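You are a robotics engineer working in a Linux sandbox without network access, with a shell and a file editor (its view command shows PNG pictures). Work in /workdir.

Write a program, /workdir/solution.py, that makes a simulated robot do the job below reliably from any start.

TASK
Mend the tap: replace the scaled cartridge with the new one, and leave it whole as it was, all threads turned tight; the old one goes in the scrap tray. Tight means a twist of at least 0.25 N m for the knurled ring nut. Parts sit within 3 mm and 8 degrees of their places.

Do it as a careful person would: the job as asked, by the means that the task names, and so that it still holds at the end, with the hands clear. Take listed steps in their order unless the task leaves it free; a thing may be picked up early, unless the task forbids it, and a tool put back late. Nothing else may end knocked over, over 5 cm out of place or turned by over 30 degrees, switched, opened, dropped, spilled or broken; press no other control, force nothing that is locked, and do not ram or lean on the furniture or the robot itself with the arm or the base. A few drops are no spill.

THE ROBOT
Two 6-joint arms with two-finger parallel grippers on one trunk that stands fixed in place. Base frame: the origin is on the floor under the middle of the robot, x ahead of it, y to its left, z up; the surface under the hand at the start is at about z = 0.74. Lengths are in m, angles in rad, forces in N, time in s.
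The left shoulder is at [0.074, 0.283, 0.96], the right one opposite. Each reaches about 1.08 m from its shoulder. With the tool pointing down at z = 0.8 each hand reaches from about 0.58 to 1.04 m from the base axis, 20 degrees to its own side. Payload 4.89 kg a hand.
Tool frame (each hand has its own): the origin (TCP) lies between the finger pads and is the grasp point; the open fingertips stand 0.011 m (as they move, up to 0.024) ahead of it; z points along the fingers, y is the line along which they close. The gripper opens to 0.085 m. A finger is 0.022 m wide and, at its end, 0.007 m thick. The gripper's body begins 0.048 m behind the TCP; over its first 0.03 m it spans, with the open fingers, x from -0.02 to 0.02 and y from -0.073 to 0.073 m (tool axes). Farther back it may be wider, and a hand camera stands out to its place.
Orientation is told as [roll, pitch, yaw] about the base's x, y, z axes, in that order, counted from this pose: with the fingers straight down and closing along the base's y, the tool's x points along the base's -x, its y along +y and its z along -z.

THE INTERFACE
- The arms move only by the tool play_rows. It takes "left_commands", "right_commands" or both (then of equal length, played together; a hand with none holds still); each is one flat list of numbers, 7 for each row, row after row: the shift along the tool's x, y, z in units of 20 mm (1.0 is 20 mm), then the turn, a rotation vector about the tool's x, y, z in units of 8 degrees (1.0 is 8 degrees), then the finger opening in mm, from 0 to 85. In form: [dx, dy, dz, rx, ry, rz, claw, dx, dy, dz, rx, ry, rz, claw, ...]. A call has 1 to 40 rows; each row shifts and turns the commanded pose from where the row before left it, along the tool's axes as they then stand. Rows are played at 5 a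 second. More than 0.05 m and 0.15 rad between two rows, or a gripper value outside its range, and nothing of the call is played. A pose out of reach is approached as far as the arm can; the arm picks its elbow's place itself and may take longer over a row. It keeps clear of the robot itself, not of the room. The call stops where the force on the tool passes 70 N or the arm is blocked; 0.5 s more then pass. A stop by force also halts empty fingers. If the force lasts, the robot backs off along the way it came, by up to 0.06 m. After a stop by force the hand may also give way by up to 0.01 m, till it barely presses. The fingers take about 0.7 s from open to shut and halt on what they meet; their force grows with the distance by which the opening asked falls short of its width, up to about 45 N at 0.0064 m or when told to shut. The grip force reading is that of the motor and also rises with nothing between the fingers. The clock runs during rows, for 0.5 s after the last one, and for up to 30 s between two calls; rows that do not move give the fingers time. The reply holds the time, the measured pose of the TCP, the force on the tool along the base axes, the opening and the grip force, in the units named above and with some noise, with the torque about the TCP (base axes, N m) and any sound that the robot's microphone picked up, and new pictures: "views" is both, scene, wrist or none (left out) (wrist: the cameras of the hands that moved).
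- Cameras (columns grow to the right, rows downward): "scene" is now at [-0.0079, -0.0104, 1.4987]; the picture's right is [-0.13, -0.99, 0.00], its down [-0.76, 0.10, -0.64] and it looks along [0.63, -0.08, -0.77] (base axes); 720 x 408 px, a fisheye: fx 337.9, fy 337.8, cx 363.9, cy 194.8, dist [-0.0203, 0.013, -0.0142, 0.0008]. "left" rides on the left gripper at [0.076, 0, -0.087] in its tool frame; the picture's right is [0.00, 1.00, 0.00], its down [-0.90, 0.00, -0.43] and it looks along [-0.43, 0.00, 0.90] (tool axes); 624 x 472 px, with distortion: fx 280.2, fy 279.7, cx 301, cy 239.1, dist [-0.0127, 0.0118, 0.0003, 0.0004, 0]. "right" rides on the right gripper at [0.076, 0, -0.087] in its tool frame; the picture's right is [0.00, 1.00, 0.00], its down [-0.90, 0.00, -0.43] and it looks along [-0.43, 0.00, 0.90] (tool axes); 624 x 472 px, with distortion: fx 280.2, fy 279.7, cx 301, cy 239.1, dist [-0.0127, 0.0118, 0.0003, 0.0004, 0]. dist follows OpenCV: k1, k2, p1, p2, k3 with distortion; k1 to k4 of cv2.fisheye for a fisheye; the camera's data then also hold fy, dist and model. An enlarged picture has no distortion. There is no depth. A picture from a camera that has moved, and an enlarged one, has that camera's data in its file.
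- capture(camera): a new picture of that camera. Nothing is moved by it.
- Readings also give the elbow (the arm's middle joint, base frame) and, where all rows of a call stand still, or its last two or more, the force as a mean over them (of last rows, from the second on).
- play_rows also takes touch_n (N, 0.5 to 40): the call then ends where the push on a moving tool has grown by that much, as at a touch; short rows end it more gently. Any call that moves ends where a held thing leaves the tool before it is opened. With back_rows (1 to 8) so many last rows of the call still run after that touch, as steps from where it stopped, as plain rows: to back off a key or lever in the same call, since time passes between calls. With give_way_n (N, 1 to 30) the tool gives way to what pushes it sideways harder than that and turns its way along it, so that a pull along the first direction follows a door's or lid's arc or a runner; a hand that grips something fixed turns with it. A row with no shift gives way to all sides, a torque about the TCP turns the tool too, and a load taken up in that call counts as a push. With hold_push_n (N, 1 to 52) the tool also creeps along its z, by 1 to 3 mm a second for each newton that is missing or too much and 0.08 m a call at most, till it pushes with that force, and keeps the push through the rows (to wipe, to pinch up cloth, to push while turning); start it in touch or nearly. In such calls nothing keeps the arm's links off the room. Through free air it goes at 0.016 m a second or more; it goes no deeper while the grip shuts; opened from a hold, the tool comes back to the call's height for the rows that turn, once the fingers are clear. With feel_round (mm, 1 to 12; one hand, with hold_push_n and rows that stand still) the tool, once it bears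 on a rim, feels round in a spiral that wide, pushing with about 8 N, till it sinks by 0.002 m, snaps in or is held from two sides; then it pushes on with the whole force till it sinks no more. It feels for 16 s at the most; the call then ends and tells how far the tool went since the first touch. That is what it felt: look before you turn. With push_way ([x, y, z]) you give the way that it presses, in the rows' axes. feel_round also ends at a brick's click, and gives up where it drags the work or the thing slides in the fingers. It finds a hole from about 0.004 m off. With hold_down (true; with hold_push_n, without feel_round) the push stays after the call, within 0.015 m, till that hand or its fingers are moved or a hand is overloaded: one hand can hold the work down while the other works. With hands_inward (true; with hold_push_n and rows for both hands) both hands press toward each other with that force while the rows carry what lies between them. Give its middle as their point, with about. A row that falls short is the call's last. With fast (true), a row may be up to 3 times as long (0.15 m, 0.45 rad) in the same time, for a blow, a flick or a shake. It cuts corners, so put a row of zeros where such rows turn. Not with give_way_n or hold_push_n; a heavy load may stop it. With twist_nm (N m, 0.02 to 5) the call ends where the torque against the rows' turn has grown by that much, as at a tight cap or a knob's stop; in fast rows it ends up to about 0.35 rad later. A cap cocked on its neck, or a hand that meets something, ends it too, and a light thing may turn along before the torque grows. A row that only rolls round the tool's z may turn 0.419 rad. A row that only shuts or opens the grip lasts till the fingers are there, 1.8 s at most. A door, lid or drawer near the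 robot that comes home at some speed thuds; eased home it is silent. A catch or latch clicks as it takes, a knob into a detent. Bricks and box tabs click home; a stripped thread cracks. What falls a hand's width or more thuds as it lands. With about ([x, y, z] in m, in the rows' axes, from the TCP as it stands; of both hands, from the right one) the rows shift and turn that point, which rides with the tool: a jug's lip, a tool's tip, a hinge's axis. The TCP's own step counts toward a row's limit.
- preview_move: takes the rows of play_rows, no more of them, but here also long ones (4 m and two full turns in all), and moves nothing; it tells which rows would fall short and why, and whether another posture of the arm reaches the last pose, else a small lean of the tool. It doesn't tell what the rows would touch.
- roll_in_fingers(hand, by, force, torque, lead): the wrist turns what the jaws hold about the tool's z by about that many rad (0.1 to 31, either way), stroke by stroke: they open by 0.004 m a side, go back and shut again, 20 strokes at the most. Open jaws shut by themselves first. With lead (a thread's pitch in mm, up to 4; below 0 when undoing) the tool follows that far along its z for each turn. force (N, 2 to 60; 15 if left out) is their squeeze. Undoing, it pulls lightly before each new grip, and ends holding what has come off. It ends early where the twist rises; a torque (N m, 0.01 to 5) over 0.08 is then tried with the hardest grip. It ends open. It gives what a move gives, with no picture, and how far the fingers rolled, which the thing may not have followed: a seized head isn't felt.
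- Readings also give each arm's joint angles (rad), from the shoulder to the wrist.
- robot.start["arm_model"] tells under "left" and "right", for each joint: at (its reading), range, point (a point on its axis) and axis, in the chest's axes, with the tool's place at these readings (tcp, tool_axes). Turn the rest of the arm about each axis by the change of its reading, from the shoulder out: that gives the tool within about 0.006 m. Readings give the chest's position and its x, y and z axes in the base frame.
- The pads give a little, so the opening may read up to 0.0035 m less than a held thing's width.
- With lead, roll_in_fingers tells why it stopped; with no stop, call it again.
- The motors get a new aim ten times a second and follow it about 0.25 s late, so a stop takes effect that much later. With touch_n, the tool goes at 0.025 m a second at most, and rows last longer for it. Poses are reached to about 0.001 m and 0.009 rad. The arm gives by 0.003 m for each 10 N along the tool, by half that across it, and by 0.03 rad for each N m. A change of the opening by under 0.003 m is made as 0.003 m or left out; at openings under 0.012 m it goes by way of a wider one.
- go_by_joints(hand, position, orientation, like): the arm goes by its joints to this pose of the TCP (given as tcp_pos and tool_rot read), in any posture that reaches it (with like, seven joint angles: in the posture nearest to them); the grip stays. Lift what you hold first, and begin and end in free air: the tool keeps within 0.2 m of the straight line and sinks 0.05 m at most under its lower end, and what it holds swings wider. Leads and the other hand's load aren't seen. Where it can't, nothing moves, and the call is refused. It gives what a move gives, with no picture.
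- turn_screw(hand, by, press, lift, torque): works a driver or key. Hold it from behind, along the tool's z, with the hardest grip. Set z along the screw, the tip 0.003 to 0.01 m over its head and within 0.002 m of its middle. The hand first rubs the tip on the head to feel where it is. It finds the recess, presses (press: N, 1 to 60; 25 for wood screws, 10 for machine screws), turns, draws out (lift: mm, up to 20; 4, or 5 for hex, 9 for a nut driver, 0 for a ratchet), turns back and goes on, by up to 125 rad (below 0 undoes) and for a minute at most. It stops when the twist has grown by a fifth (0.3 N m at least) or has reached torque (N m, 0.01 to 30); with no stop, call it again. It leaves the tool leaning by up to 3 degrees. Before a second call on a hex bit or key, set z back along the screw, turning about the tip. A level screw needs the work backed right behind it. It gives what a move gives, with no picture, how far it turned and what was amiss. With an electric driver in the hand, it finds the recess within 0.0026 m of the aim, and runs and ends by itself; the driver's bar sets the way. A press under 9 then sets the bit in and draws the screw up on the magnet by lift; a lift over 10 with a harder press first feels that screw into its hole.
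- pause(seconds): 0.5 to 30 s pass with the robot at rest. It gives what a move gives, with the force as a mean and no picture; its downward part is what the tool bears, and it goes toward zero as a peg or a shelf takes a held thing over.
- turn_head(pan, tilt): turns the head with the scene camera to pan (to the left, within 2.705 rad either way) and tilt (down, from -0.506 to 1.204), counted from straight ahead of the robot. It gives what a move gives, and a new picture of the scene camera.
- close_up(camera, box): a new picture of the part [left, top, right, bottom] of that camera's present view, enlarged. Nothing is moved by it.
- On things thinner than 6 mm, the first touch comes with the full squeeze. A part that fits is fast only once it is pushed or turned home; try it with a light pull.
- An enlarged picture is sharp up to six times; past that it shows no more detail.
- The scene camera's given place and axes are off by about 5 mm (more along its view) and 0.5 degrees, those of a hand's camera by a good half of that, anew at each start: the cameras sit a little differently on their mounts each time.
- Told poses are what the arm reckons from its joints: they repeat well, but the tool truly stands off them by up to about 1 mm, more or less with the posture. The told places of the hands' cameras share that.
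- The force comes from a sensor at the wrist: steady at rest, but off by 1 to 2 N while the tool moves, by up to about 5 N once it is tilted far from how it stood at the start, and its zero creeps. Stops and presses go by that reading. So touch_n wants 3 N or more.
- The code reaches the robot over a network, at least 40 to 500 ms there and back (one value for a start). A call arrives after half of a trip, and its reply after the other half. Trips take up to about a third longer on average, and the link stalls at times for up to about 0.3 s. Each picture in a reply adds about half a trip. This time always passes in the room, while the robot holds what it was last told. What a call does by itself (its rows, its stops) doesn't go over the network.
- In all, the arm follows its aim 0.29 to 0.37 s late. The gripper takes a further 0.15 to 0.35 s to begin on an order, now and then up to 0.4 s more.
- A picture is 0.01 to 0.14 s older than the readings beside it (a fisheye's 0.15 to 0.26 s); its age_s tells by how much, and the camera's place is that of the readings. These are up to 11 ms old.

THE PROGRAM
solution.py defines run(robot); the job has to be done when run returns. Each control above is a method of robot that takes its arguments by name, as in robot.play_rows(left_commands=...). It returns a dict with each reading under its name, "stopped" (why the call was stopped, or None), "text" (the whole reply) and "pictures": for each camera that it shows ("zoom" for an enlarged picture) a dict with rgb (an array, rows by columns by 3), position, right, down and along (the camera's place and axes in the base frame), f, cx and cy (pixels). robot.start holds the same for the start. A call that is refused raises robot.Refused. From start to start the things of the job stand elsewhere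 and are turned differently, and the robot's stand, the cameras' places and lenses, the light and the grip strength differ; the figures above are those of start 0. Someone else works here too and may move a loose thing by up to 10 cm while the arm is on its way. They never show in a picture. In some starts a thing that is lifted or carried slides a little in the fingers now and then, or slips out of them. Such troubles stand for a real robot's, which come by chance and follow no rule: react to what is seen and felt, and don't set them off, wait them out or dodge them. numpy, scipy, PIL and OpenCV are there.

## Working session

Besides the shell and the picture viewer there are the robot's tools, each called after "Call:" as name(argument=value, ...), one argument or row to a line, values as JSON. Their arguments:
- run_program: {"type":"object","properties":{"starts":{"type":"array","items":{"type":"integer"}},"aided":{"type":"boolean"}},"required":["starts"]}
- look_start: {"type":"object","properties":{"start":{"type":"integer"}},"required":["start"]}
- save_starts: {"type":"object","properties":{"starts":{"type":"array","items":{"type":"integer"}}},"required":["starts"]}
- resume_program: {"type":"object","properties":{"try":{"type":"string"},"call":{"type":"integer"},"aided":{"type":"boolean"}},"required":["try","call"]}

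Start 0 reads:
time_s: 0.0
left_tcp_pos: [0.5827, 0.3365, 1.1072]
left_tool_rot: [0.0, 0.002, 0.0]
left_wrist_force: [0.0, 0.1, 0.0]
left_moment: [-0.02, 0.0, 0.0]
left_opening: 0.0853
left_gripper_force: 0.0
left_joint angles: [-0.098, 0.052, 0.0, 1.609, 1.66, 1.571, -0.098]
left_elbow: [0.083, 0.4151, 1.384]
right_tcp_pos: [0.5404, -0.1468, 1.0723]
right_tool_rot: [0.002, 0.0, 0.0]
right_wrist_force: [0.0, -0.2, 0.0]
right_moment: [0.02, 0.0, 0.0]
right_opening: 0.0853
right_gripper_force: 0.1
right_joint angles: [0.272, 0.117, 0.0, 1.627, 1.745, 1.569, 0.271]
right_elbow: [0.1061, -0.3998, 1.3819]
chest position: [-0.0001, -0.0, 0.9598]
chest axes: [[1.0, -0.0002, 0.0], [0.0002, 1.0, 0.0], [0.0, 0.0, 1.0]]
head pan, tilt: [-0.133, 0.881]
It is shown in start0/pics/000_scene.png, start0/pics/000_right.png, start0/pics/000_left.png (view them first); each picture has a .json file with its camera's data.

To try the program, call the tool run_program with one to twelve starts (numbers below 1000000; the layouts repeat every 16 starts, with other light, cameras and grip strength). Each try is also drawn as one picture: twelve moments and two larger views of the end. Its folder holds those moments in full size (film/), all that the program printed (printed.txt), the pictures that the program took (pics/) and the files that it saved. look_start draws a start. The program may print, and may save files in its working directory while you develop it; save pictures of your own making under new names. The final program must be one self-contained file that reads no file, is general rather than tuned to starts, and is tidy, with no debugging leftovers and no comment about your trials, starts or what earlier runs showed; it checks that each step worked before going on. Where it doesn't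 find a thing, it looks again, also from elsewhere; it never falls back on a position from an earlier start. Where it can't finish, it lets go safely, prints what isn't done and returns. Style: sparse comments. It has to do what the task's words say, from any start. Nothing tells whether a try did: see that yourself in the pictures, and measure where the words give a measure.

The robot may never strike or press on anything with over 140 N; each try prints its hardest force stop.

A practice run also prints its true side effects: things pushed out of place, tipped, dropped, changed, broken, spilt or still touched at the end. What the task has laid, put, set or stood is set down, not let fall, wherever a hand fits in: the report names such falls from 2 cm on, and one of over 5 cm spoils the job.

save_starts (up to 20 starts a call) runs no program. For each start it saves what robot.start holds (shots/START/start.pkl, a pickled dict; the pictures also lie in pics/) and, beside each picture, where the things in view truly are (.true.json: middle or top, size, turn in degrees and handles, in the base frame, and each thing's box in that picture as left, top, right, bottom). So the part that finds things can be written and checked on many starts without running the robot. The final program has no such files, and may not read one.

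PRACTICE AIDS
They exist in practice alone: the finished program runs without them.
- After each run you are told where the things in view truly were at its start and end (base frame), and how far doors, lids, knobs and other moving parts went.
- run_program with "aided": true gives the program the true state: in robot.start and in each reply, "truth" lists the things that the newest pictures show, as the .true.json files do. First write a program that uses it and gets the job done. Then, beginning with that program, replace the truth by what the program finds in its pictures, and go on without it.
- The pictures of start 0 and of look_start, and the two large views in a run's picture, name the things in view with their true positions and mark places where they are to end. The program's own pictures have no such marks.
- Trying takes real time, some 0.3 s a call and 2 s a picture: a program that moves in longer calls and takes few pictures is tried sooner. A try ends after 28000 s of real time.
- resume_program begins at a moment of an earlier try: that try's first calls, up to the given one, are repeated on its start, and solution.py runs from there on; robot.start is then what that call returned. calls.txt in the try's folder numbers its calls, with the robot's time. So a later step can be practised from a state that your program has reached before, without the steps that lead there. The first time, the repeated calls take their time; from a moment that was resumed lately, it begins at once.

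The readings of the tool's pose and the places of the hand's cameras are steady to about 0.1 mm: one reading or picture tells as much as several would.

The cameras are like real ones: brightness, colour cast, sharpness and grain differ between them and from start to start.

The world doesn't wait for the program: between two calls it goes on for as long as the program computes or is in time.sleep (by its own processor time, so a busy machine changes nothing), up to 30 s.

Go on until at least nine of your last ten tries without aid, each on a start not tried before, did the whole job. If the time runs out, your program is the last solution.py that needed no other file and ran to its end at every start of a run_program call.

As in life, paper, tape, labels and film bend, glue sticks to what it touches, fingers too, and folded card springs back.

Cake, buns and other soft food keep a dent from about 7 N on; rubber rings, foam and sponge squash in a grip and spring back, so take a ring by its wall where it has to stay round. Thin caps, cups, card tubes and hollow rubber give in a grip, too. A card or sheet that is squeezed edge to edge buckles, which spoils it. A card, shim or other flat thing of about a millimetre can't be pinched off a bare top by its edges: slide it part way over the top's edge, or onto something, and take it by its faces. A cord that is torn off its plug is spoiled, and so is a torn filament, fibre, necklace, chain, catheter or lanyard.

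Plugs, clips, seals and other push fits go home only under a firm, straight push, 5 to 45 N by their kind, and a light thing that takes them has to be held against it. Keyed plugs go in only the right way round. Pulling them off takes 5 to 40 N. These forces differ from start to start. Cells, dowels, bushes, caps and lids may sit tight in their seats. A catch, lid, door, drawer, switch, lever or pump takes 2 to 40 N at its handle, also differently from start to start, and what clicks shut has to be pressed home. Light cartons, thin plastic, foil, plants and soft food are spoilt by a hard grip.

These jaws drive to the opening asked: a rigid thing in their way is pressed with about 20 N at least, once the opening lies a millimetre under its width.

```bash
cd /workdir; ls -laR . | head -50; cat start0/pics/*.json; nproc; python3 -c "import cv2, scipy, numpy; print(cv2.__version__, scipy.__version__, numpy.__version__)"
```

```text
.:
total 16
drwxr-xr-x  4 agent agent 4096 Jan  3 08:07 .
drwxr-xr-x 22 root  root  4096 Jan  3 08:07 ..
drwxr-xr-x  2 agent agent 4096 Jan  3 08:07 pics
drwxr-xr-x  3 agent agent 4096 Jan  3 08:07 start0

./pics:
total 8
drwxr-xr-x 2 agent agent 4096 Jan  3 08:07 .
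drwxr-xr-x 4 agent agent 4096 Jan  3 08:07 ..

./start0:
total 12
drwxr-xr-x 3 agent agent 4096 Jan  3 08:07 .
drwxr-xr-x 4 agent agent 4096 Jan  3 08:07 ..
drwxr-xr-x 2 agent agent 4096 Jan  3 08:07 pics

./start0/pics:
total 1132
drwxr-xr-x 2 agent agent   4096 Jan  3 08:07 .
drwxr-xr-x 3 agent agent   4096 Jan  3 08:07 ..
-rw-r--r-- 1 agent agent    271 Jan  1  1970 000_left.json
-rw-r--r-- 1 agent agent 339335 Jan  1  1970 000_left.png
-rw-r--r-- 1 agent agent    274 Jan  1  1970 000_right.json
-rw-r--r-- 1 agent agent 345664 Jan  1  1970 000_right.png
-rw-r--r-- 1 agent agent    276 Jan  1  1970 000_scene.json
-rw-r--r-- 1 agent agent 449805 Jan  1  1970 000_scene.png
{"position": [0.5075, 0.336, 1.1947], "right": [-0.0008, 1.0, -0.0002], "down": [0.903, 0.0008, 0.4297], "along": [0.4297, 0.0001, -0.903], "f": 280.2, "cx": 301.0, "cy": 239.1, "fy": 279.7, "dist": [-0.0127, 0.0118, 0.0003, 0.0004, 0], "model": "radial", "age_s": 0.045}{"position": [0.4639, -0.1478, 1.1587], "right": [-0.0011, 1.0, 0.0013], "down": [0.9021, 0.0005, 0.4314], "along": [0.4314, 0.0016, -0.9021], "f": 280.2, "cx": 301.0, "cy": 239.1, "fy": 279.7, "dist": [-0.0127, 0.0118, 0.0003, 0.0004, 0], "model": "radial", "age_s": 0.027}{"position": [-0.0079, -0.0104, 1.4987], "right": [-0.1322, -0.9912, 0.0], "down": [-0.7648, 0.102, -0.6362], "along": [0.6306, -0.0841, -0.7715], "f": 337.9, "cx": 363.9, "cy": 194.8, "fy": 337.8, "dist": [-0.0203, 0.013, -0.0142, 0.0008], "model": "fisheye", "age_s": 0.235}2
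4.12.0 1.16.1 2.3.5
```

View /workdir/start0/pics/000_scene.png

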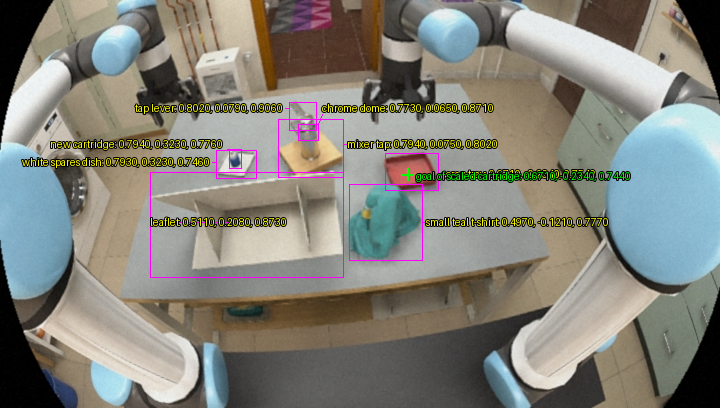

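View /workdir/start0/pics/000_right.png

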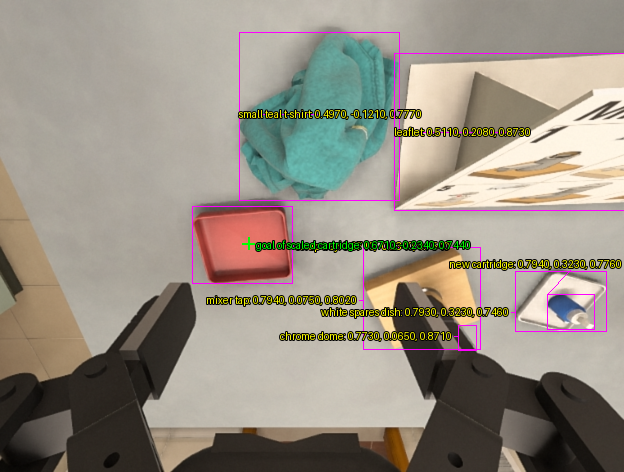

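View /workdir/start0/pics/000_left.png

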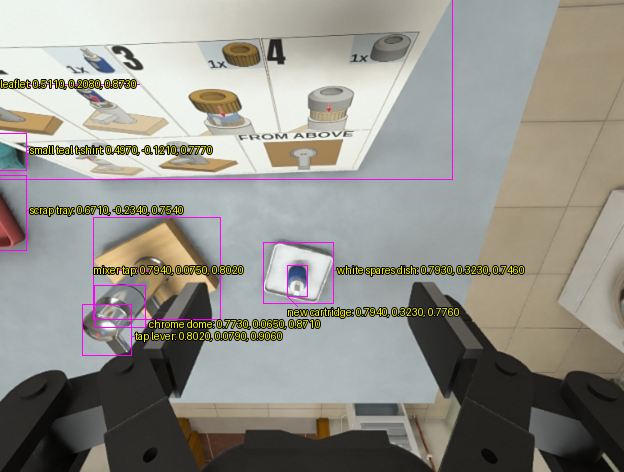

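Call:
save_starts(
  starts=[0,1,2,3,4,5,6,7,8,9,10,11,12,13,14,15],
)

```text
shots/0: start.pkl, pics/000_scene.true.json, pics/000_right.true.json, pics/000_left.true.json
shots/1: start.pkl, pics/000_scene.true.json, pics/000_right.true.json, pics/000_left.true.json
start 2: the simulator could not run this start; take another
shots/3: start.pkl, pics/000_scene.true.json, pics/000_right.true.json, pics/000_left.true.json
shots/4: start.pkl, pics/000_scene.true.json, pics/000_right.true.json, pics/000_left.true.json
shots/5: start.pkl, pics/000_scene.true.json, pics/000_right.true.json, pics/000_left.true.json
shots/6: start.pkl, pics/000_scene.true.json, pics/000_right.true.json, pics/000_left.true.json
shots/7: start.pkl, pics/000_scene.true.json, pics/000_right.true.json, pics/000_left.true.json
shots/8: start.pkl, pics/000_scene.true.json, pics/000_right.true.json, pics/000_left.true.json
shots/9: start.pkl, pics/000_scene.true.json, pics/000_right.true.json, pics/000_left.true.json
shots/10: start.pkl, pics/000_scene.true.json, pics/000_right.true.json, pics/000_left.true.json
shots/11: start.pkl, pics/000_scene.true.json, pics/000_right.true.json, pics/000_left.true.json
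shots/12: start.pkl, pics/000_scene.true.json, pics/000_right.true.json, pics/000_left.true.json
shots/13: start.pkl, pics/000_scene.true.json, pics/000_right.true.json, pics/000_left.true.json
shots/14: start.pkl, pics/000_scene.true.json, pics/000_right.true.json, pics/000_left.true.json
shots/15: start.pkl, pics/000_scene.true.json, pics/000_right.true.json, pics/000_left.true.json
```

Call:
look_start(
  start=1,
)

```text
time_s: 0.0
left_tcp_pos: [0.6018, 0.26, 1.0992]
left_tool_rot: [0.0, -0.002, 0.0]
left_wrist_force: [0.3, 0.1, -0.1]
left_moment: [-0.01, 0.04, 0.01]
left_opening: 0.0851
left_gripper_force: 0.0
left_joint angles: [0.047, 0.138, 0.0, 1.534, 1.674, 1.571, 0.047]
left_elbow: [0.1178, 0.4099, 1.3807]
right_tcp_pos: [0.5004, -0.2522, 1.1175]
right_tool_rot: [0.002, 0.0, 0.0]
right_wrist_force: [0.1, 0.2, 0.1]
right_moment: [-0.01, 0.01, 0.01]
right_opening: 0.0851
right_gripper_force: 0.1
right_joint angles: [0.075, -0.093, 0.0, 1.724, 1.632, 1.569, 0.077]
right_elbow: [0.0198, -0.416, 1.3831]
chest position: [-0.0001, 0.0, 0.9602]
chest axes: [[1.0, -0.0002, 0.0], [0.0002, 1.0, 0.0], [0.0, 0.0, 1.0]]
head pan, tilt: [0.058, 0.761]
pictures: runs/002_start1/pics/000_scene.png, runs/002_start1/pics/000_right.png, runs/002_start1/pics/000_left.png
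```

```bash
cd /workdir; cat shots/0/pics/000_scene.true.json; echo; python3 -c "
import pickle
d=pickle.load(open('shots/0/start.pkl','rb'))
for k,v in d.items():
    if k=='pictures':
        for c,p in v.items(): print(c,{a:(b if a!='rgb' else b.shape) for a,b in p.items()})
    else: print(k,v)
"
python3 -c "
import json,glob
for s in range(16):
    try: d=json.load(open(f'shots/{s}/pics/000_scene.true.json'))
    except Exception as e: continue
    print(s)
    for t in (d if isinstance(d,list) else d.get('things',d)):
        print('   ',t)
"
```

```text
{"time_s": 0.0, "things": [{"name": "mixer tap", "centre": [0.794, 0.075, 0.802], "size": [0.16, 0.176, 0.125], "yaw": 116.0, "tilt": 0, "foot_top_z": [0.74, 0.865], "box": [278, 119, 343, 177]}, {"name": "new cartridge", "centre": [0.794, 0.323, 0.776], "size": [0.035, 0.038, 0.064], "yaw": 74.0, "tilt": 0, "foot_top_z": [0.744, 0.808], "box": [229, 149, 241, 168]}, {"name": "chrome dome", "centre": [0.773, 0.065, 0.871], "size": [0.055, 0.055, 0.037], "yaw": 116.0, "tilt": 0, "foot_top_z": [0.852, 0.889], "box": [298, 124, 318, 140]}, {"name": "tap lever", "centre": [0.802, 0.079, 0.906], "size": [0.048, 0.111, 0.032], "yaw": 116.0, "tilt": 0, "foot_top_z": [0.89, 0.922], "box": [289, 102, 316, 130]}, {"name": "tap scrap", "top": [0.671, -0.234, 0.744], "size": [0.134, 0.114], "yaw": 95.0}, {"name": "small teal t-shirt", "centre": [0.497, -0.121, 0.777], "corners": [[0.598, -0.147, 0.742], [0.493, -0.027, 0.747], [0.39, -0.099, 0.742], [0.493, -0.229, 0.748]], "top_z": 0.865, "own_corners": [[0.427, -0.122, 0.742], [0.481, -0.123, 0.741], [0.524, -0.216, 0.741], [0.437, -0.04, 0.745]], "lies_open": 0.2, "neck": [0.588, -0.128, 0.741], "box": [349, 184, 422, 260]}, {"name": "leaflet", "centre": [0.511, 0.208, 0.873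], "size": [0.42, 0.193, 0.265], "yaw": 92.0, "tilt": 0, "foot_top_z": [0.74, 1.005], "box": [150, 172, 343, 277]}, {"name": "scrap tray", "centre": [0.671, -0.234, 0.754], "size": [0.14, 0.12, 0.028], "yaw": 95.0, "tilt": 0, "foot_top_z": [0.74, 0.768], "box": [385, 153, 438, 190]}, {"name": "white spares dish", "centre": [0.793, 0.323, 0.746], "size": [0.11, 0.11, 0.012], "yaw": 74.0, "tilt": 0, "foot_top_z": [0.74, 0.752], "box": [216, 150, 256, 178]}]}
stopped None
text time_s: 0.0
left_tcp_pos: [0.5827, 0.3365, 1.1072]
left_tool_rot: [0.0, 0.002, 0.0]
left_wrist_force: [0.0, 0.1, 0.0]
left_moment: [-0.02, 0.0, 0.0]
left_opening: 0.0853
left_gripper_force: 0.0
left_joint angles: [-0.098, 0.052, 0.0, 1.609, 1.66, 1.571, -0.098]
left_elbow: [0.083, 0.4151, 1.384]
right_tcp_pos: [0.5404, -0.1468, 1.0723]
right_tool_rot: [0.002, 0.0, 0.0]
right_wrist_force: [0.0, -0.2, 0.0]
right_moment: [0.02, 0.0, 0.0]
right_opening: 0.0853
right_gripper_force: 0.1
right_joint angles: [0.272, 0.117, 0.0, 1.627, 1.745, 1.569, 0.271]
right_elbow: [0.1061, -0.3998, 1.3819]
chest position: [-0.0001, -0.0, 0.9598]
chest axes: [[1.0, -0.0002, 0.0], [0.0002, 1.0, 0.0], [0.0, 0.0, 1.0]]
head pan, tilt: [-0.133, 0.881]
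time_s 0.0
left_tcp_pos [0.5827, 0.3365, 1.1072]
left_tool_rot [0.0, 0.002, 0.0]
left_wrist_force [0.0, 0.1, 0.0]
left_moment [-0.02, 0.0, 0.0]
left_opening 0.0853
left_gripper_force 0.0
left_joint angles [-0.098, 0.052, 0.0, 1.609, 1.66, 1.571, -0.098]
left_elbow [0.083, 0.4151, 1.384]
right_tcp_pos [0.5404, -0.1468, 1.0723]
right_tool_rot [0.002, 0.0, 0.0]
right_wrist_force [0.0, -0.2, 0.0]
right_moment [0.02, 0.0, 0.0]
right_opening 0.0853
right_gripper_force 0.1
right_joint angles [0.272, 0.117, 0.0, 1.627, 1.745, 1.569, 0.271]
right_elbow [0.1061, -0.3998, 1.3819]
chest position [-0.0001, -0.0, 0.9598]
chest axes [[1.0, -0.0002, 0.0], [0.0002, 1.0, 0.0], [0.0, 0.0, 1.0]]
head pan, tilt [-0.133, 0.881]
scene {'position': array([-0.0079, -0.0104,  1.4987]), 'right': array([-0.1322, -0.9912,  0.    ]), 'down': array([-0.7648,  0.102 , -0.6362]), 'along': array([ 0.6306, -0.0841, -0.7715]), 'f': 337.9, 'cx': 363.9, 'cy': 194.8, 'fy': 337.8, 'dist': array([-0.0203,  0.013 , -0.0142,  0.0008]), 'model': 'fisheye', 'age_s': 0.235, 'rgb': (408, 720, 3)}
right {'position': array([ 0.4639, -0.1478,  1.1587]), 'right': array([-0.0011,  1.    ,  0.0013]), 'down': array([9.021e-01, 5.000e-04, 4.314e-01]), 'along': array([ 0.4314,  0.0016, -0.9021]), 'f': 280.2, 'cx': 301.0, 'cy': 239.1, 'fy': 279.7, 'dist': array([-0.0127,  0.0118,  0.0003,  0.0004,  0.    ]), 'model': 'radial', 'age_s': 0.027, 'rgb': (472, 624, 3)}
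left {'position': array([0.5075, 0.336 , 1.1947]), 'right': array([-8.e-04,  1.e+00, -2.e-04]), 'down': array([9.030e-01, 8.000e-04, 4.297e-01]), 'along': array([ 4.297e-01,  1.000e-04, -9.030e-01]), 'f': 280.2, 'cx': 301.0, 'cy': 239.1, 'fy': 279.7, 'dist': array([-0.0127,  0.0118,  0.0003,  0.0004,  0.    ]), 'model': 'radial', 'age_s': 0.045, 'rgb': (472, 624, 3)}
arm_model {'left': {'at': [-0.09791, 0.05166, 0.00017, 1.60902, 1.65946, 1.57062, -0.09704], 'range': [[-2.96706, 2.96706], [-1.65806, 1.95477], [0.0, 0.0], [0.03491, 2.86234], [-1.15192, 4.76475], [-2.96706, 2.96706], [-3.05433, 3.05433]], 'point': [[0.06, 0.42, 0.0], [0.0735, 0.2827, 0.0], [0.0735, 0.2827, 0.0], [0.0825, 0.4152, 0.4244], [0.4711, 0.4534, 0.3892], [0.4835, 0.327, 0.3892], [0.5829, 0.3367, 0.2891]], 'axis': [[0.0, 0.0, -1.0], [-0.0978, 0.9952, 0.0], [0.0, 0.0, 0.0], [-0.0978, 0.9952, 0.0], [0.0978, -0.9952, 0.0], [0.9952, 0.0978, -0.0012], [0.0012, 0.0003, 1.0]], 'slides': [False, False, False, False, False, False, False], 'tcp': [0.5827, 0.3367, 0.1471], 'tool_axes': [[-1.0, -0.0009, 0.0012], [-0.0009, 1.0, -0.0003], [-0.0012, -0.0003, -1.0]]}, 'right': {'at': [0.27157, 0.11781, 0.0, 1.627, 1.74585, 1.56975, 0.2707], 'range': [[-2.96706, 2.96706], [-1.65806, 1.95477], [0.0, 0.0], [0.03491, 2.86234], [-1.15192, 4.76475], [-2.96706, 2.96706], [-3.05433, 3.05433]], 'point': [[0.06, -0.42, 0.0], [0.023, -0.2871, 0.0], [0.023, -0.2871, 0.0], [0.1062, -0.3999, 0.4221], [0.4782, -0.2963, 0.3542], [0.4441, -0.1739, 0.3542], [0.5405, -0.147, 0.2543]], 'axis': [[0.0, 0.0, 1.0], [-0.2683, 0.9633, 0.0], [0.0, 0.0, 0.0], [-0.2683, 0.9633, 0.0], [0.2683, -0.9633, 0.0], [-0.9633, -0.2683, -0.001], [0.0007, 0.0013, -1.0]], 'slides': [False, False, False, False, False, False, False], 'tcp': [0.5406, -0.1468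, 0.1122], 'tool_axes': [[-1.0, -0.001, -0.0007], [-0.001, 1.0, 0.0013], [0.0007, 0.0013, -1.0]]}}
0
    {'name': 'mixer tap', 'centre': [0.794, 0.075, 0.802], 'size': [0.16, 0.176, 0.125], 'yaw': 116.0, 'tilt': 0, 'foot_top_z': [0.74, 0.865], 'box': [278, 119, 343, 177]}
    {'name': 'new cartridge', 'centre': [0.794, 0.323, 0.776], 'size': [0.035, 0.038, 0.064], 'yaw': 74.0, 'tilt': 0, 'foot_top_z': [0.744, 0.808], 'box': [229, 149, 241, 168]}
    {'name': 'chrome dome', 'centre': [0.773, 0.065, 0.871], 'size': [0.055, 0.055, 0.037], 'yaw': 116.0, 'tilt': 0, 'foot_top_z': [0.852, 0.889], 'box': [298, 124, 318, 140]}
    {'name': 'tap lever', 'centre': [0.802, 0.079, 0.906], 'size': [0.048, 0.111, 0.032], 'yaw': 116.0, 'tilt': 0, 'foot_top_z': [0.89, 0.922], 'box': [289, 102, 316, 130]}
    {'name': 'tap scrap', 'top': [0.671, -0.234, 0.744], 'size': [0.134, 0.114], 'yaw': 95.0}
    {'name': 'small teal t-shirt', 'centre': [0.497, -0.121, 0.777], 'corners': [[0.598, -0.147, 0.742], [0.493, -0.027, 0.747], [0.39, -0.099, 0.742], [0.493, -0.229, 0.748]], 'top_z': 0.865, 'own_corners': [[0.427, -0.122, 0.742], [0.481, -0.123, 0.741], [0.524, -0.216, 0.741], [0.437, -0.04, 0.745]], 'lies_open': 0.2, 'neck': [0.588, -0.128, 0.741], 'box': [349, 184, 422, 260]}
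    {'name': 'leaflet', 'centre': [0.511, 0.208, 0.873], 'size': [0.42, 0.193, 0.265], 'yaw': 92.0, 'tilt': 0, 'foot_top_z': [0.74, 1.005], 'box': [150, 172, 343, 277]}
    {'name': 'scrap tray', 'centre': [0.671, -0.234, 0.754], 'size': [0.14, 0.12, 0.028], 'yaw': 95.0, 'tilt': 0, 'foot_top_z': [0.74, 0.768], 'box': [385, 153, 438, 190]}
    {'name': 'white spares dish', 'centre': [0.793, 0.323, 0.746], 'size': [0.11, 0.11, 0.012], 'yaw': 74.0, 'tilt': 0, 'foot_top_z': [0.74, 0.752], 'box': [216, 150, 256, 178]}
1
    {'name': 'mixer tap', 'centre': [0.858, 0.012, 0.802], 'size': [0.16, 0.176, 0.125], 'yaw': 94.0, 'tilt': 0, 'foot_top_z': [0.74, 0.865], 'box': [352, 166, 401, 202]}
    {'name': 'new cartridge', 'centre': [0.833, 0.237, 0.776], 'size': [0.035, 0.038, 0.064], 'yaw': 80.0, 'tilt': 0, 'foot_top_z': [0.744, 0.808], 'box': [303, 171, 315, 189]}
    {'name': 'chrome dome', 'centre': [0.835, 0.01, 0.871], 'size': [0.055, 0.055, 0.037], 'yaw': 94.0, 'tilt': 0, 'foot_top_z': [0.852, 0.889], 'box': [368, 153, 386, 169]}
    {'name': 'tap lever', 'centre': [0.866, 0.013, 0.906], 'size': [0.048, 0.111, 0.032], 'yaw': 94.0, 'tilt': 0, 'foot_top_z': [0.89, 0.922], 'box': [370, 129, 385, 157]}
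    {'name': 'tap scrap', 'top': [0.781, -0.265, 0.744], 'size': [0.134, 0.114], 'yaw': 113.0}
    {'name': 'leaflet', 'centre': [0.501, 0.142, 0.873], 'size': [0.42, 0.193, 0.265], 'yaw': 90.0, 'tilt': 0, 'foot_top_z': [0.74, 1.005], 'box': [216, 214, 413, 304]}
    {'name': 'small teal t-shirt', 'centre': [0.547, -0.221, 0.777], 'corners': [[0.648, -0.247, 0.742], [0.543, -0.127, 0.747], [0.44, -0.199, 0.742], [0.543, -0.329, 0.748]], 'top_z': 0.865, 'own_corners': [[0.477, -0.222, 0.742], [0.531, -0.223, 0.741], [0.574, -0.316, 0.741], [0.487, -0.14, 0.745]], 'lies_open': 0.2, 'neck': [0.638, -0.228, 0.741], 'box': [420, 221, 491, 293]}
    {'name': 'white spares dish', 'centre': [0.832, 0.237, 0.746], 'size': [0.11, 0.11, 0.012], 'yaw': 80.0, 'tilt': 0, 'foot_top_z': [0.74, 0.752], 'box': [290, 172, 328, 199]}
3
    {'name': 'mixer tap', 'centre': [0.7, 0.125, 0.802], 'size': [0.16, 0.176, 0.125], 'yaw': 69.0, 'tilt': 0, 'foot_top_z': [0.74, 0.865], 'box': [198, 193, 263, 260]}
    {'name': 'new cartridge', 'centre': [0.657, 0.359, 0.776], 'size': [0.035, 0.038, 0.064], 'yaw': 70.0, 'tilt': 0, 'foot_top_z': [0.744, 0.808], 'box': [154, 247, 171, 268]}
    {'name': 'chrome dome', 'centre': [0.679, 0.133, 0.871], 'size': [0.055, 0.055, 0.037], 'yaw': 69.0, 'tilt': 0, 'foot_top_z': [0.852, 0.889], 'box': [209, 203, 230, 223]}
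    {'name': 'tap lever', 'centre': [0.708, 0.122, 0.906], 'size': [0.048, 0.111, 0.032], 'yaw': 69.0, 'tilt': 0, 'foot_top_z': [0.89, 0.922], 'box': [207, 176, 228, 212]}
    {'name': 'tap scrap', 'top': [0.692, -0.179, 0.744], 'size': [0.134, 0.114], 'yaw': 75.0}
    {'name': 'scrap tray', 'centre': [0.692, -0.179, 0.754], 'size': [0.14, 0.12, 0.028], 'yaw': 75.0, 'tilt': 0, 'foot_top_z': [0.74, 0.768], 'box': [304, 192, 352, 228]}
    {'name': 'leaflet', 'centre': [0.406, 0.329, 0.873], 'size': [0.42, 0.193, 0.265], 'yaw': 87.0, 'tilt': 0, 'foot_top_z': [0.74, 1.005], 'box': [45, 260, 262, 408]}
    {'name': 'white spares dish', 'centre': [0.656, 0.36, 0.746], 'size': [0.11, 0.11, 0.012], 'yaw': 70.0, 'tilt': 0, 'foot_top_z': [0.74, 0.752], 'box': [143, 244, 186, 281]}
    {'name': 'small teal t-shirt', 'centre': [0.397, -0.071, 0.777], 'corners': [[0.498, -0.097, 0.742], [0.393, 0.024, 0.747], [0.29, -0.049, 0.742], [0.393, -0.178, 0.748]], 'top_z': 0.865, 'own_corners': [[0.327, -0.072, 0.742], [0.382, -0.073, 0.741], [0.424, -0.165, 0.741], [0.337, 0.01, 0.745]], 'lies_open': 0.2, 'neck': [0.488, -0.078, 0.741], 'box': [282, 260, 361, 345]}
4
    {'name': 'mixer tap', 'centre': [0.742, -0.009, 0.802], 'size': [0.16, 0.176, 0.125], 'yaw': 80.0, 'tilt': 0, 'foot_top_z': [0.74, 0.865], 'box': [240, 173, 294, 238]}
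    {'name': 'new cartridge', 'centre': [0.842, 0.184, 0.776], 'size': [0.035, 0.038, 0.064], 'yaw': 121.0, 'tilt': 0, 'foot_top_z': [0.744, 0.808], 'box': [201, 192, 214, 210]}
    {'name': 'chrome dome', 'centre': [0.72, -0.005, 0.871], 'size': [0.055, 0.055, 0.037], 'yaw': 80.0, 'tilt': 0, 'foot_top_z': [0.852, 0.889], 'box': [249, 180, 270, 199]}
    {'name': 'tap lever', 'centre': [0.751, -0.011, 0.906], 'size': [0.048, 0.111, 0.032], 'yaw': 80.0, 'tilt': 0, 'foot_top_z': [0.89, 0.922], 'box': [248, 154, 266, 188]}
    {'name': 'tap scrap', 'top': [0.79, -0.235, 0.744], 'size': [0.134, 0.114], 'yaw': 128.0}
    {'name': 'leaflet', 'centre': [0.502, 0.308, 0.873], 'size': [0.42, 0.193, 0.265], 'yaw': 86.0, 'tilt': 0, 'foot_top_z': [0.74, 1.005], 'box': [57, 232, 259, 371]}
    {'name': 'small teal t-shirt', 'centre': [0.497, -0.121, 0.777], 'corners': [[0.598, -0.147, 0.742], [0.493, -0.027, 0.747], [0.39, -0.099, 0.742], [0.493, -0.229, 0.748]], 'top_z': 0.865, 'own_corners': [[0.427, -0.122, 0.742], [0.481, -0.123, 0.741], [0.524, -0.216, 0.741], [0.437, -0.04, 0.745]], 'lies_open': 0.2, 'neck': [0.588, -0.128, 0.741], 'box': [290, 223, 362, 301]}
    {'name': 'scrap tray', 'centre': [0.79, -0.235, 0.754], 'size': [0.14, 0.12, 0.028], 'yaw': 128.0, 'tilt': 0, 'foot_top_z': [0.74, 0.768], 'box': [304, 162, 356, 202]}
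5
    {'name': 'mixer tap', 'centre': [0.876, 0.11, 0.802], 'size': [0.16, 0.176, 0.125], 'yaw': 33.0, 'tilt': 0, 'foot_top_z': [0.74, 0.865], 'box': [317, 163, 377, 216]}
    {'name': 'new cartridge', 'centre': [0.783, 0.358, 0.776], 'size': [0.035, 0.038, 0.064], 'yaw': 112.0, 'tilt': 0, 'foot_top_z': [0.744, 0.808], 'box': [267, 193, 280, 212]}
    {'name': 'chrome dome', 'centre': [0.863, 0.129, 0.871], 'size': [0.055, 0.055, 0.037], 'yaw': 33.0, 'tilt': 0, 'foot_top_z': [0.852, 0.889], 'box': [334, 162, 352, 177]}
    {'name': 'tap lever', 'centre': [0.88, 0.102, 0.906], 'size': [0.048, 0.111, 0.032], 'yaw': 33.0, 'tilt': 0, 'foot_top_z': [0.89, 0.922], 'box': [335, 144, 368, 165]}
    {'name': 'tap scrap', 'top': [0.701, -0.171, 0.744], 'size': [0.134, 0.114], 'yaw': 121.0}
    {'name': 'leaflet', 'centre': [0.467, 0.282, 0.873], 'size': [0.42, 0.193, 0.265], 'yaw': 87.0, 'tilt': 0, 'foot_top_z': [0.74, 1.005], 'box': [164, 229, 355, 332]}
    {'name': 'small teal t-shirt', 'centre': [0.497, -0.071, 0.777], 'corners': [[0.598, -0.097, 0.742], [0.493, 0.024, 0.747], [0.39, -0.049, 0.742], [0.493, -0.178, 0.748]], 'top_z': 0.865, 'own_corners': [[0.427, -0.072, 0.742], [0.482, -0.073, 0.741], [0.524, -0.165, 0.741], [0.437, 0.01, 0.745]], 'lies_open': 0.2, 'neck': [0.588, -0.078, 0.741], 'box': [368, 248, 446, 324]}
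6
    {'name': 'mixer tap', 'centre': [0.698, -0.011, 0.802], 'size': [0.16, 0.176, 0.125], 'yaw': 118.0, 'tilt': 0, 'foot_top_z': [0.74, 0.865], 'box': [323, 148, 395, 217]}
    {'name': 'new cartridge', 'centre': [0.661, 0.223, 0.776], 'size': [0.035, 0.038, 0.064], 'yaw': 72.0, 'tilt': 0, 'foot_top_z': [0.744, 0.808], 'box': [271, 183, 285, 204]}
    {'name': 'chrome dome', 'centre': [0.678, -0.022, 0.871], 'size': [0.055, 0.055, 0.037], 'yaw': 118.0, 'tilt': 0, 'foot_top_z': [0.852, 0.889], 'box': [350, 156, 370, 174]}
    {'name': 'tap lever', 'centre': [0.706, -0.007, 0.906], 'size': [0.048, 0.111, 0.032], 'yaw': 118.0, 'tilt': 0, 'foot_top_z': [0.89, 0.922], 'box': [341, 131, 370, 162]}
    {'name': 'tap scrap', 'top': [0.615, -0.251, 0.744], 'size': [0.134, 0.114], 'yaw': 127.0}
    {'name': 'scrap tray', 'centre': [0.615, -0.251, 0.754], 'size': [0.14, 0.12, 0.028], 'yaw': 127.0, 'tilt': 0, 'foot_top_z': [0.74, 0.768], 'box': [410, 180, 469, 231]}
    {'name': 'white spares dish', 'centre': [0.66, 0.224, 0.746], 'size': [0.11, 0.11, 0.012], 'yaw': 72.0, 'tilt': 0, 'foot_top_z': [0.74, 0.752], 'box': [256, 181, 301, 217]}
    {'name': 'leaflet', 'centre': [0.357, 0.107, 0.873], 'size': [0.42, 0.193, 0.265], 'yaw': 99.0, 'tilt': 0, 'foot_top_z': [0.74, 1.005], 'box': [184, 231, 415, 344]}
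    {'name': 'small teal t-shirt', 'centre': [0.397, -0.221, 0.777], 'corners': [[0.498, -0.247, 0.742], [0.393, -0.126, 0.747], [0.29, -0.199, 0.742], [0.393, -0.328, 0.748]], 'top_z': 0.865, 'own_corners': [[0.327, -0.222, 0.742], [0.382, -0.223, 0.741], [0.424, -0.315, 0.741], [0.337, -0.14, 0.745]], 'lies_open': 0.2, 'neck': [0.488, -0.228, 0.741], 'box': [404, 231, 483, 313]}
7
    {'name': 'mixer tap', 'centre': [0.839, 0.009, 0.802], 'size': [0.16, 0.176, 0.125], 'yaw': 80.0, 'tilt': 0, 'foot_top_z': [0.74, 0.865], 'box': [235, 107, 287, 168]}
    {'name': 'new cartridge', 'centre': [0.803, 0.233, 0.776], 'size': [0.035, 0.038, 0.064], 'yaw': 61.0, 'tilt': 0, 'foot_top_z': [0.744, 0.808], 'box': [190, 158, 204, 177]}
    {'name': 'chrome dome', 'centre': [0.816, 0.013, 0.871], 'size': [0.055, 0.055, 0.037], 'yaw': 80.0, 'tilt': 0, 'foot_top_z': [0.852, 0.889], 'box': [243, 113, 264, 132]}
    {'name': 'tap lever', 'centre': [0.847, 0.007, 0.906], 'size': [0.048, 0.111, 0.032], 'yaw': 80.0, 'tilt': 0, 'foot_top_z': [0.89, 0.922], 'box': [241, 91, 260, 121]}
    {'name': 'tap scrap', 'top': [0.754, -0.22, 0.744], 'size': [0.134, 0.114], 'yaw': 80.0}
    {'name': 'leaflet', 'centre': [0.547, 0.311, 0.873], 'size': [0.42, 0.193, 0.265], 'yaw': 91.0, 'tilt': 0, 'foot_top_z': [0.74, 1.005], 'box': [66, 173, 258, 310]}
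    {'name': 'small teal t-shirt', 'centre': [0.547, -0.121, 0.777], 'corners': [[0.648, -0.147, 0.742], [0.543, -0.027, 0.747], [0.44, -0.099, 0.742], [0.543, -0.229, 0.748]], 'top_z': 0.865, 'own_corners': [[0.477, -0.122, 0.742], [0.531, -0.123, 0.741], [0.574, -0.216, 0.741], [0.487, -0.04, 0.745]], 'lies_open': 0.2, 'neck': [0.638, -0.128, 0.741], 'box': [291, 160, 361, 237]}
    {'name': 'scrap tray', 'centre': [0.754, -0.22, 0.754], 'size': [0.14, 0.12, 0.028], 'yaw': 80.0, 'tilt': 0, 'foot_top_z': [0.74, 0.768], 'box': [310, 123, 359, 159]}
    {'name': 'white spares dish', 'centre': [0.802, 0.234, 0.746], 'size': [0.11, 0.11, 0.012], 'yaw': 61.0, 'tilt': 0, 'foot_top_z': [0.74, 0.752], 'box': [179, 157, 218, 185]}
8
    {'name': 'mixer tap', 'centre': [0.764, 0.146, 0.802], 'size': [0.16, 0.176, 0.125], 'yaw': 61.0, 'tilt': 0, 'foot_top_z': [0.74, 0.865], 'box': [216, 124, 282, 184]}
    {'name': 'new cartridge', 'centre': [0.769, 0.372, 0.776], 'size': [0.035, 0.038, 0.064], 'yaw': 77.0, 'tilt': 0, 'foot_top_z': [0.744, 0.808], 'box': [178, 162, 192, 181]}
    {'name': 'chrome dome', 'centre': [0.744, 0.157, 0.871], 'size': [0.055, 0.055, 0.037], 'yaw': 61.0, 'tilt': 0, 'foot_top_z': [0.852, 0.889], 'box': [228, 131, 250, 151]}
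    {'name': 'tap lever', 'centre': [0.771, 0.142, 0.906], 'size': [0.048, 0.111, 0.032], 'yaw': 61.0, 'tilt': 0, 'foot_top_z': [0.89, 0.922], 'box': [226, 107, 252, 140]}
    {'name': 'tap scrap', 'top': [0.715, -0.088, 0.744], 'size': [0.134, 0.114], 'yaw': 81.0}
    {'name': 'small teal t-shirt', 'centre': [0.497, -0.071, 0.777], 'corners': [[0.598, -0.097, 0.742], [0.493, 0.023, 0.747], [0.39, -0.049, 0.742], [0.493, -0.179, 0.748]], 'top_z': 0.865, 'own_corners': [[0.427, -0.072, 0.742], [0.481, -0.073, 0.741], [0.524, -0.166, 0.741], [0.437, 0.01, 0.745]], 'lies_open': 0.2, 'neck': [0.588, -0.078, 0.741], 'box': [300, 177, 374, 256]}
    {'name': 'leaflet', 'centre': [0.503, 0.291, 0.873], 'size': [0.42, 0.193, 0.265], 'yaw': 94.0, 'tilt': 0, 'foot_top_z': [0.74, 1.005], 'box': [90, 173, 288, 303]}
    {'name': 'scrap tray', 'centre': [0.715, -0.088, 0.754], 'size': [0.14, 0.12, 0.028], 'yaw': 81.0, 'tilt': 0, 'foot_top_z': [0.74, 0.768], 'box': [303, 140, 350, 175]}
9
    {'name': 'mixer tap', 'centre': [0.715, -0.007, 0.802], 'size': [0.16, 0.176, 0.125], 'yaw': 81.0, 'tilt': 0, 'foot_top_z': [0.74, 0.865], 'box': [246, 216, 303, 284]}
    {'name': 'new cartridge', 'centre': [0.703, 0.289, 0.776], 'size': [0.035, 0.038, 0.064], 'yaw': 82.0, 'tilt': 0, 'foot_top_z': [0.744, 0.808], 'box': [178, 263, 192, 283]}
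    {'name': 'chrome dome', 'centre': [0.693, -0.004, 0.871], 'size': [0.055, 0.055, 0.037], 'yaw': 81.0, 'tilt': 0, 'foot_top_z': [0.852, 0.889], 'box': [258, 225, 279, 245]}
    {'name': 'tap lever', 'centre': [0.724, -0.009, 0.906], 'size': [0.048, 0.111, 0.032], 'yaw': 81.0, 'tilt': 0, 'foot_top_z': [0.89, 0.922], 'box': [256, 198, 276, 233]}
    {'name': 'tap scrap', 'top': [0.69, -0.302, 0.744], 'size': [0.134, 0.114], 'yaw': 114.0}
    {'name': 'scrap tray', 'centre': [0.69, -0.302, 0.754], 'size': [0.14, 0.12, 0.028], 'yaw': 114.0, 'tilt': 0, 'foot_top_z': [0.74, 0.768], 'box': [340, 216, 395, 260]}
    {'name': 'leaflet', 'centre': [0.422, 0.213, 0.873], 'size': [0.42, 0.193, 0.265], 'yaw': 96.0, 'tilt': 0, 'foot_top_z': [0.74, 1.005], 'box': [77, 265, 309, 434]}
    {'name': 'small teal t-shirt', 'centre': [0.447, -0.171, 0.777], 'corners': [[0.548, -0.197, 0.742], [0.443, -0.076, 0.747], [0.34, -0.149, 0.742], [0.443, -0.278, 0.748]], 'top_z': 0.865, 'own_corners': [[0.377, -0.172, 0.742], [0.432, -0.173, 0.741], [0.474, -0.265, 0.741], [0.387, -0.09, 0.745]], 'lies_open': 0.2, 'neck': [0.538, -0.178, 0.741], 'box': [317, 273, 392, 352]}
    {'name': 'white spares dish', 'centre': [0.702, 0.289, 0.746], 'size': [0.11, 0.11, 0.012], 'yaw': 82.0, 'tilt': 0, 'foot_top_z': [0.74, 0.752], 'box': [166, 260, 207, 298]}
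10
    {'name': 'mixer tap', 'centre': [0.736, 0.005, 0.802], 'size': [0.16, 0.176, 0.125], 'yaw': 112.0, 'tilt': 0, 'foot_top_z': [0.74, 0.865], 'box': [364, 138, 429, 204]}
    {'name': 'new cartridge', 'centre': [0.744, 0.201, 0.776], 'size': [0.035, 0.038, 0.064], 'yaw': 82.0, 'tilt': 0, 'foot_top_z': [0.744, 0.808], 'box': [325, 156, 337, 175]}
    {'name': 'chrome dome', 'centre': [0.714, -0.004, 0.871], 'size': [0.055, 0.055, 0.037], 'yaw': 112.0, 'tilt': 0, 'foot_top_z': [0.852, 0.889], 'box': [389, 147, 410, 163]}
    {'name': 'tap lever', 'centre': [0.744, 0.008, 0.906], 'size': [0.048, 0.111, 0.032], 'yaw': 112.0, 'tilt': 0, 'foot_top_z': [0.89, 0.922], 'box': [386, 119, 409, 152]}
    {'name': 'tap scrap', 'top': [0.628, -0.196, 0.744], 'size': [0.134, 0.114], 'yaw': 88.0}
    {'name': 'small teal t-shirt', 'centre': [0.447, -0.171, 0.777], 'corners': [[0.548, -0.197, 0.742], [0.443, -0.077, 0.747], [0.34, -0.149, 0.742], [0.443, -0.279, 0.748]], 'top_z': 0.865, 'own_corners': [[0.377, -0.172, 0.742], [0.431, -0.173, 0.741], [0.474, -0.266, 0.741], [0.387, -0.09, 0.745]], 'lies_open': 0.2, 'neck': [0.538, -0.178, 0.741], 'box': [417, 222, 495, 302]}
    {'name': 'scrap tray', 'centre': [0.628, -0.196, 0.754], 'size': [0.14, 0.12, 0.028], 'yaw': 88.0, 'tilt': 0, 'foot_top_z': [0.74, 0.768], 'box': [436, 187, 486, 229]}
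    {'name': 'leaflet', 'centre': [0.428, 0.238, 0.873], 'size': [0.42, 0.193, 0.265], 'yaw': 89.0, 'tilt': 0, 'foot_top_z': [0.74, 1.005], 'box': [181, 198, 382, 301]}
11
    {'name': 'mixer tap', 'centre': [0.764, -0.138, 0.802], 'size': [0.16, 0.176, 0.125], 'yaw': 76.0, 'tilt': 0, 'foot_top_z': [0.74, 0.865], 'box': [346, 186, 401, 229]}
    {'name': 'new cartridge', 'centre': [0.647, 0.188, 0.776], 'size': [0.035, 0.038, 0.064], 'yaw': 99.0, 'tilt': 0, 'foot_top_z': [0.744, 0.808], 'box': [265, 225, 279, 246]}
    {'name': 'chrome dome', 'centre': [0.742, -0.132, 0.871], 'size': [0.055, 0.055, 0.037], 'yaw': 76.0, 'tilt': 0, 'foot_top_z': [0.852, 0.889], 'box': [367, 175, 385, 192]}
    {'name': 'tap lever', 'centre': [0.773, -0.14, 0.906], 'size': [0.048, 0.111, 0.032], 'yaw': 76.0, 'tilt': 0, 'foot_top_z': [0.89, 0.922], 'box': [368, 150, 385, 181]}
    {'name': 'tap scrap', 'top': [0.699, -0.346, 0.744], 'size': [0.134, 0.114], 'yaw': 96.0}
    {'name': 'scrap tray', 'centre': [0.699, -0.346, 0.754], 'size': [0.14, 0.12, 0.028], 'yaw': 96.0, 'tilt': 0, 'foot_top_z': [0.74, 0.768], 'box': [418, 195, 470, 234]}
    {'name': 'leaflet', 'centre': [0.417, 0.171, 0.873], 'size': [0.42, 0.193, 0.265], 'yaw': 95.0, 'tilt': 0, 'foot_top_z': [0.74, 1.005], 'box': [148, 245, 361, 361]}
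    {'name': 'small teal t-shirt', 'centre': [0.397, -0.271, 0.777], 'corners': [[0.498, -0.297, 0.742], [0.393, -0.176, 0.747], [0.29, -0.249, 0.742], [0.393, -0.378, 0.748]], 'top_z': 0.865, 'own_corners': [[0.327, -0.272, 0.742], [0.382, -0.273, 0.741], [0.424, -0.365, 0.741], [0.337, -0.19, 0.745]], 'lies_open': 0.2, 'neck': [0.488, -0.278, 0.741], 'box': [407, 260, 485, 340]}
    {'name': 'white spares dish', 'centre': [0.645, 0.187, 0.746], 'size': [0.11, 0.11, 0.012], 'yaw': 99.0, 'tilt': 0, 'foot_top_z': [0.74, 0.752], 'box': [254, 224, 292, 259]}
12
    {'name': 'mixer tap', 'centre': [0.762, 0.076, 0.802], 'size': [0.16, 0.176, 0.125], 'yaw': 100.0, 'tilt': 0, 'foot_top_z': [0.74, 0.865], 'box': [364, 180, 418, 220]}
    {'name': 'new cartridge', 'centre': [0.771, 0.295, 0.776], 'size': [0.035, 0.038, 0.064], 'yaw': 85.0, 'tilt': 0, 'foot_top_z': [0.744, 0.808], 'box': [319, 172, 329, 190]}
    {'name': 'chrome dome', 'centre': [0.74, 0.072, 0.871], 'size': [0.055, 0.055, 0.037], 'yaw': 100.0, 'tilt': 0, 'foot_top_z': [0.852, 0.889], 'box': [383, 169, 403, 184]}
    {'name': 'tap lever', 'centre': [0.771, 0.077, 0.906], 'size': [0.048, 0.111, 0.032], 'yaw': 100.0, 'tilt': 0, 'foot_top_z': [0.89, 0.922], 'box': [385, 141, 403, 174]}
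    {'name': 'tap scrap', 'top': [0.769, -0.108, 0.744], 'size': [0.134, 0.114], 'yaw': 90.0}
    {'name': 'leaflet', 'centre': [0.491, 0.284, 0.873], 'size': [0.42, 0.193, 0.265], 'yaw': 88.0, 'tilt': 0, 'foot_top_z': [0.74, 1.005], 'box': [198, 187, 384, 302]}
    {'name': 'small teal t-shirt', 'centre': [0.497, -0.121, 0.777], 'corners': [[0.598, -0.147, 0.742], [0.493, -0.027, 0.747], [0.39, -0.099, 0.742], [0.493, -0.229, 0.748]], 'top_z': 0.865, 'own_corners': [[0.427, -0.122, 0.742], [0.481, -0.123, 0.741], [0.524, -0.216, 0.741], [0.437, -0.04, 0.745]], 'lies_open': 0.2, 'neck': [0.588, -0.128, 0.741], 'box': [410, 236, 490, 314]}
13
    {'name': 'mixer tap', 'centre': [0.739, -0.109, 0.802], 'size': [0.16, 0.176, 0.125], 'yaw': 103.0, 'tilt': 0, 'foot_top_z': [0.74, 0.865], 'box': [324, 318, 391, 382]}
    {'name': 'new cartridge', 'centre': [0.762, 0.072, 0.776], 'size': [0.035, 0.038, 0.064], 'yaw': 74.0, 'tilt': 0, 'foot_top_z': [0.744, 0.808], 'box': [289, 340, 303, 360]}
    {'name': 'chrome dome', 'centre': [0.716, -0.114, 0.871], 'size': [0.055, 0.055, 0.037], 'yaw': 103.0, 'tilt': 0, 'foot_top_z': [0.852, 0.889], 'box': [347, 326, 367, 342]}
    {'name': 'tap lever', 'centre': [0.747, -0.107, 0.906], 'size': [0.048, 0.111, 0.032], 'yaw': 103.0, 'tilt': 0, 'foot_top_z': [0.89, 0.922], 'box': [344, 301, 365, 331]}
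    {'name': 'tap scrap', 'top': [0.792, -0.358, 0.744], 'size': [0.134, 0.114], 'yaw': 85.0}
    {'name': 'leaflet', 'centre': [0.493, 0.193, 0.873], 'size': [0.42, 0.193, 0.265], 'yaw': 96.0, 'tilt': 0, 'foot_top_z': [0.74, 1.005], 'box': [127, 342, 344, 484]}
    {'name': 'small teal t-shirt', 'centre': [0.497, -0.221, 0.777], 'corners': [[0.598, -0.247, 0.742], [0.493, -0.127, 0.747], [0.39, -0.199, 0.742], [0.493, -0.329, 0.748]], 'top_z': 0.865, 'own_corners': [[0.427, -0.222, 0.742], [0.481, -0.223, 0.741], [0.524, -0.316, 0.741], [0.437, -0.14, 0.745]], 'lies_open': 0.2, 'neck': [0.588, -0.228, 0.741], 'box': [375, 370, 453, 445]}
    {'name': 'scrap tray', 'centre': [0.792, -0.358, 0.754], 'size': [0.14, 0.12, 0.028], 'yaw': 85.0, 'tilt': 0, 'foot_top_z': [0.74, 0.768], 'box': [401, 314, 452, 348]}
14
    {'name': 'mixer tap', 'centre': [0.813, 0.0, 0.802], 'size': [0.16, 0.176, 0.125], 'yaw': 43.0, 'tilt': 0, 'foot_top_z': [0.74, 0.865], 'box': [224, 256, 295, 324]}
    {'name': 'new cartridge', 'centre': [0.797, 0.331, 0.776], 'size': [0.035, 0.038, 0.064], 'yaw': 125.0, 'tilt': 0, 'foot_top_z': [0.744, 0.808], 'box': [160, 303, 175, 322]}
    {'name': 'chrome dome', 'centre': [0.797, 0.017, 0.871], 'size': [0.055, 0.055, 0.037], 'yaw': 43.0, 'tilt': 0, 'foot_top_z': [0.852, 0.889], 'box': [241, 263, 261, 282]}
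    {'name': 'tap lever', 'centre': [0.819, -0.006, 0.906], 'size': [0.048, 0.111, 0.032], 'yaw': 43.0, 'tilt': 0, 'foot_top_z': [0.89, 0.922], 'box': [238, 240, 269, 272]}
    {'name': 'tap scrap', 'top': [0.734, -0.24, 0.744], 'size': [0.134, 0.114], 'yaw': 76.0}
    {'name': 'small teal t-shirt', 'centre': [0.497, -0.121, 0.777], 'corners': [[0.598, -0.147, 0.742], [0.493, -0.027, 0.747], [0.39, -0.099, 0.742], [0.493, -0.229, 0.748]], 'top_z': 0.865, 'own_corners': [[0.427, -0.122, 0.742], [0.481, -0.123, 0.741], [0.524, -0.216, 0.741], [0.437, -0.04, 0.745]], 'lies_open': 0.2, 'neck': [0.588, -0.128, 0.741], 'box': [288, 323, 365, 402]}
    {'name': 'leaflet', 'centre': [0.499, 0.242, 0.873], 'size': [0.42, 0.193, 0.265], 'yaw': 88.0, 'tilt': 0, 'foot_top_z': [0.74, 1.005], 'box': [64, 299, 288, 464]}
    {'name': 'scrap tray', 'centre': [0.734, -0.24, 0.754], 'size': [0.14, 0.12, 0.028], 'yaw': 76.0, 'tilt': 0, 'foot_top_z': [0.74, 0.768], 'box': [317, 276, 364, 311]}
15
    {'name': 'mixer tap', 'centre': [0.848, 0.04, 0.802], 'size': [0.16, 0.176, 0.125], 'yaw': 104.0, 'tilt': 0, 'foot_top_z': [0.74, 0.865], 'box': [331, 184, 387, 240]}
    {'name': 'new cartridge', 'centre': [0.8, 0.237, 0.776], 'size': [0.035, 0.038, 0.064], 'yaw': 100.0, 'tilt': 0, 'foot_top_z': [0.744, 0.808], 'box': [291, 213, 303, 230]}
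    {'name': 'chrome dome', 'centre': [0.826, 0.035, 0.871], 'size': [0.055, 0.055, 0.037], 'yaw': 104.0, 'tilt': 0, 'foot_top_z': [0.852, 0.889], 'box': [349, 189, 367, 204]}
    {'name': 'tap lever', 'centre': [0.856, 0.042, 0.906], 'size': [0.048, 0.111, 0.032], 'yaw': 104.0, 'tilt': 0, 'foot_top_z': [0.89, 0.922], 'box': [349, 165, 365, 193]}
    {'name': 'tap scrap', 'top': [0.929, -0.165, 0.744], 'size': [0.134, 0.114], 'yaw': 124.0}
    {'name': 'leaflet', 'centre': [0.528, 0.211, 0.873], 'size': [0.42, 0.193, 0.265], 'yaw': 79.0, 'tilt': 0, 'foot_top_z': [0.74, 1.005], 'box': [190, 226, 371, 340]}
    {'name': 'small teal t-shirt', 'centre': [0.547, -0.171, 0.777], 'corners': [[0.648, -0.197, 0.742], [0.543, -0.077, 0.747], [0.44, -0.149, 0.742], [0.543, -0.279, 0.748]], 'top_z': 0.865, 'own_corners': [[0.477, -0.172, 0.742], [0.531, -0.173, 0.741], [0.574, -0.266, 0.741], [0.487, -0.09, 0.745]], 'lies_open': 0.2, 'neck': [0.638, -0.178, 0.741], 'box': [394, 251, 467, 325]}
```

```bash
cd /workdir; mkdir -p tmp; python3 -c "
import cv2,numpy as np
for cam in ['scene']:
    ims=[]
    for s in [0,1,3,4,5,6,7,8,9,10,11,12,13,14,15,0]:
        im=cv2.imread(f'shots/{s}/pics/000_{cam}.png'); cv2.putText(im,str(s),(10,30),0,1,(0,255,255),2); ims.append(im)
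    cv2.imwrite('tmp/m1.png',np.vstack([np.hstack(ims[i:i+2]) for i in range(0,8,2)]))
    cv2.imwrite('tmp/m2.png',np.vstack([np.hstack(ims[i:i+2]) for i in range(8,16,2)]))
"
```

```text
(no output)
```

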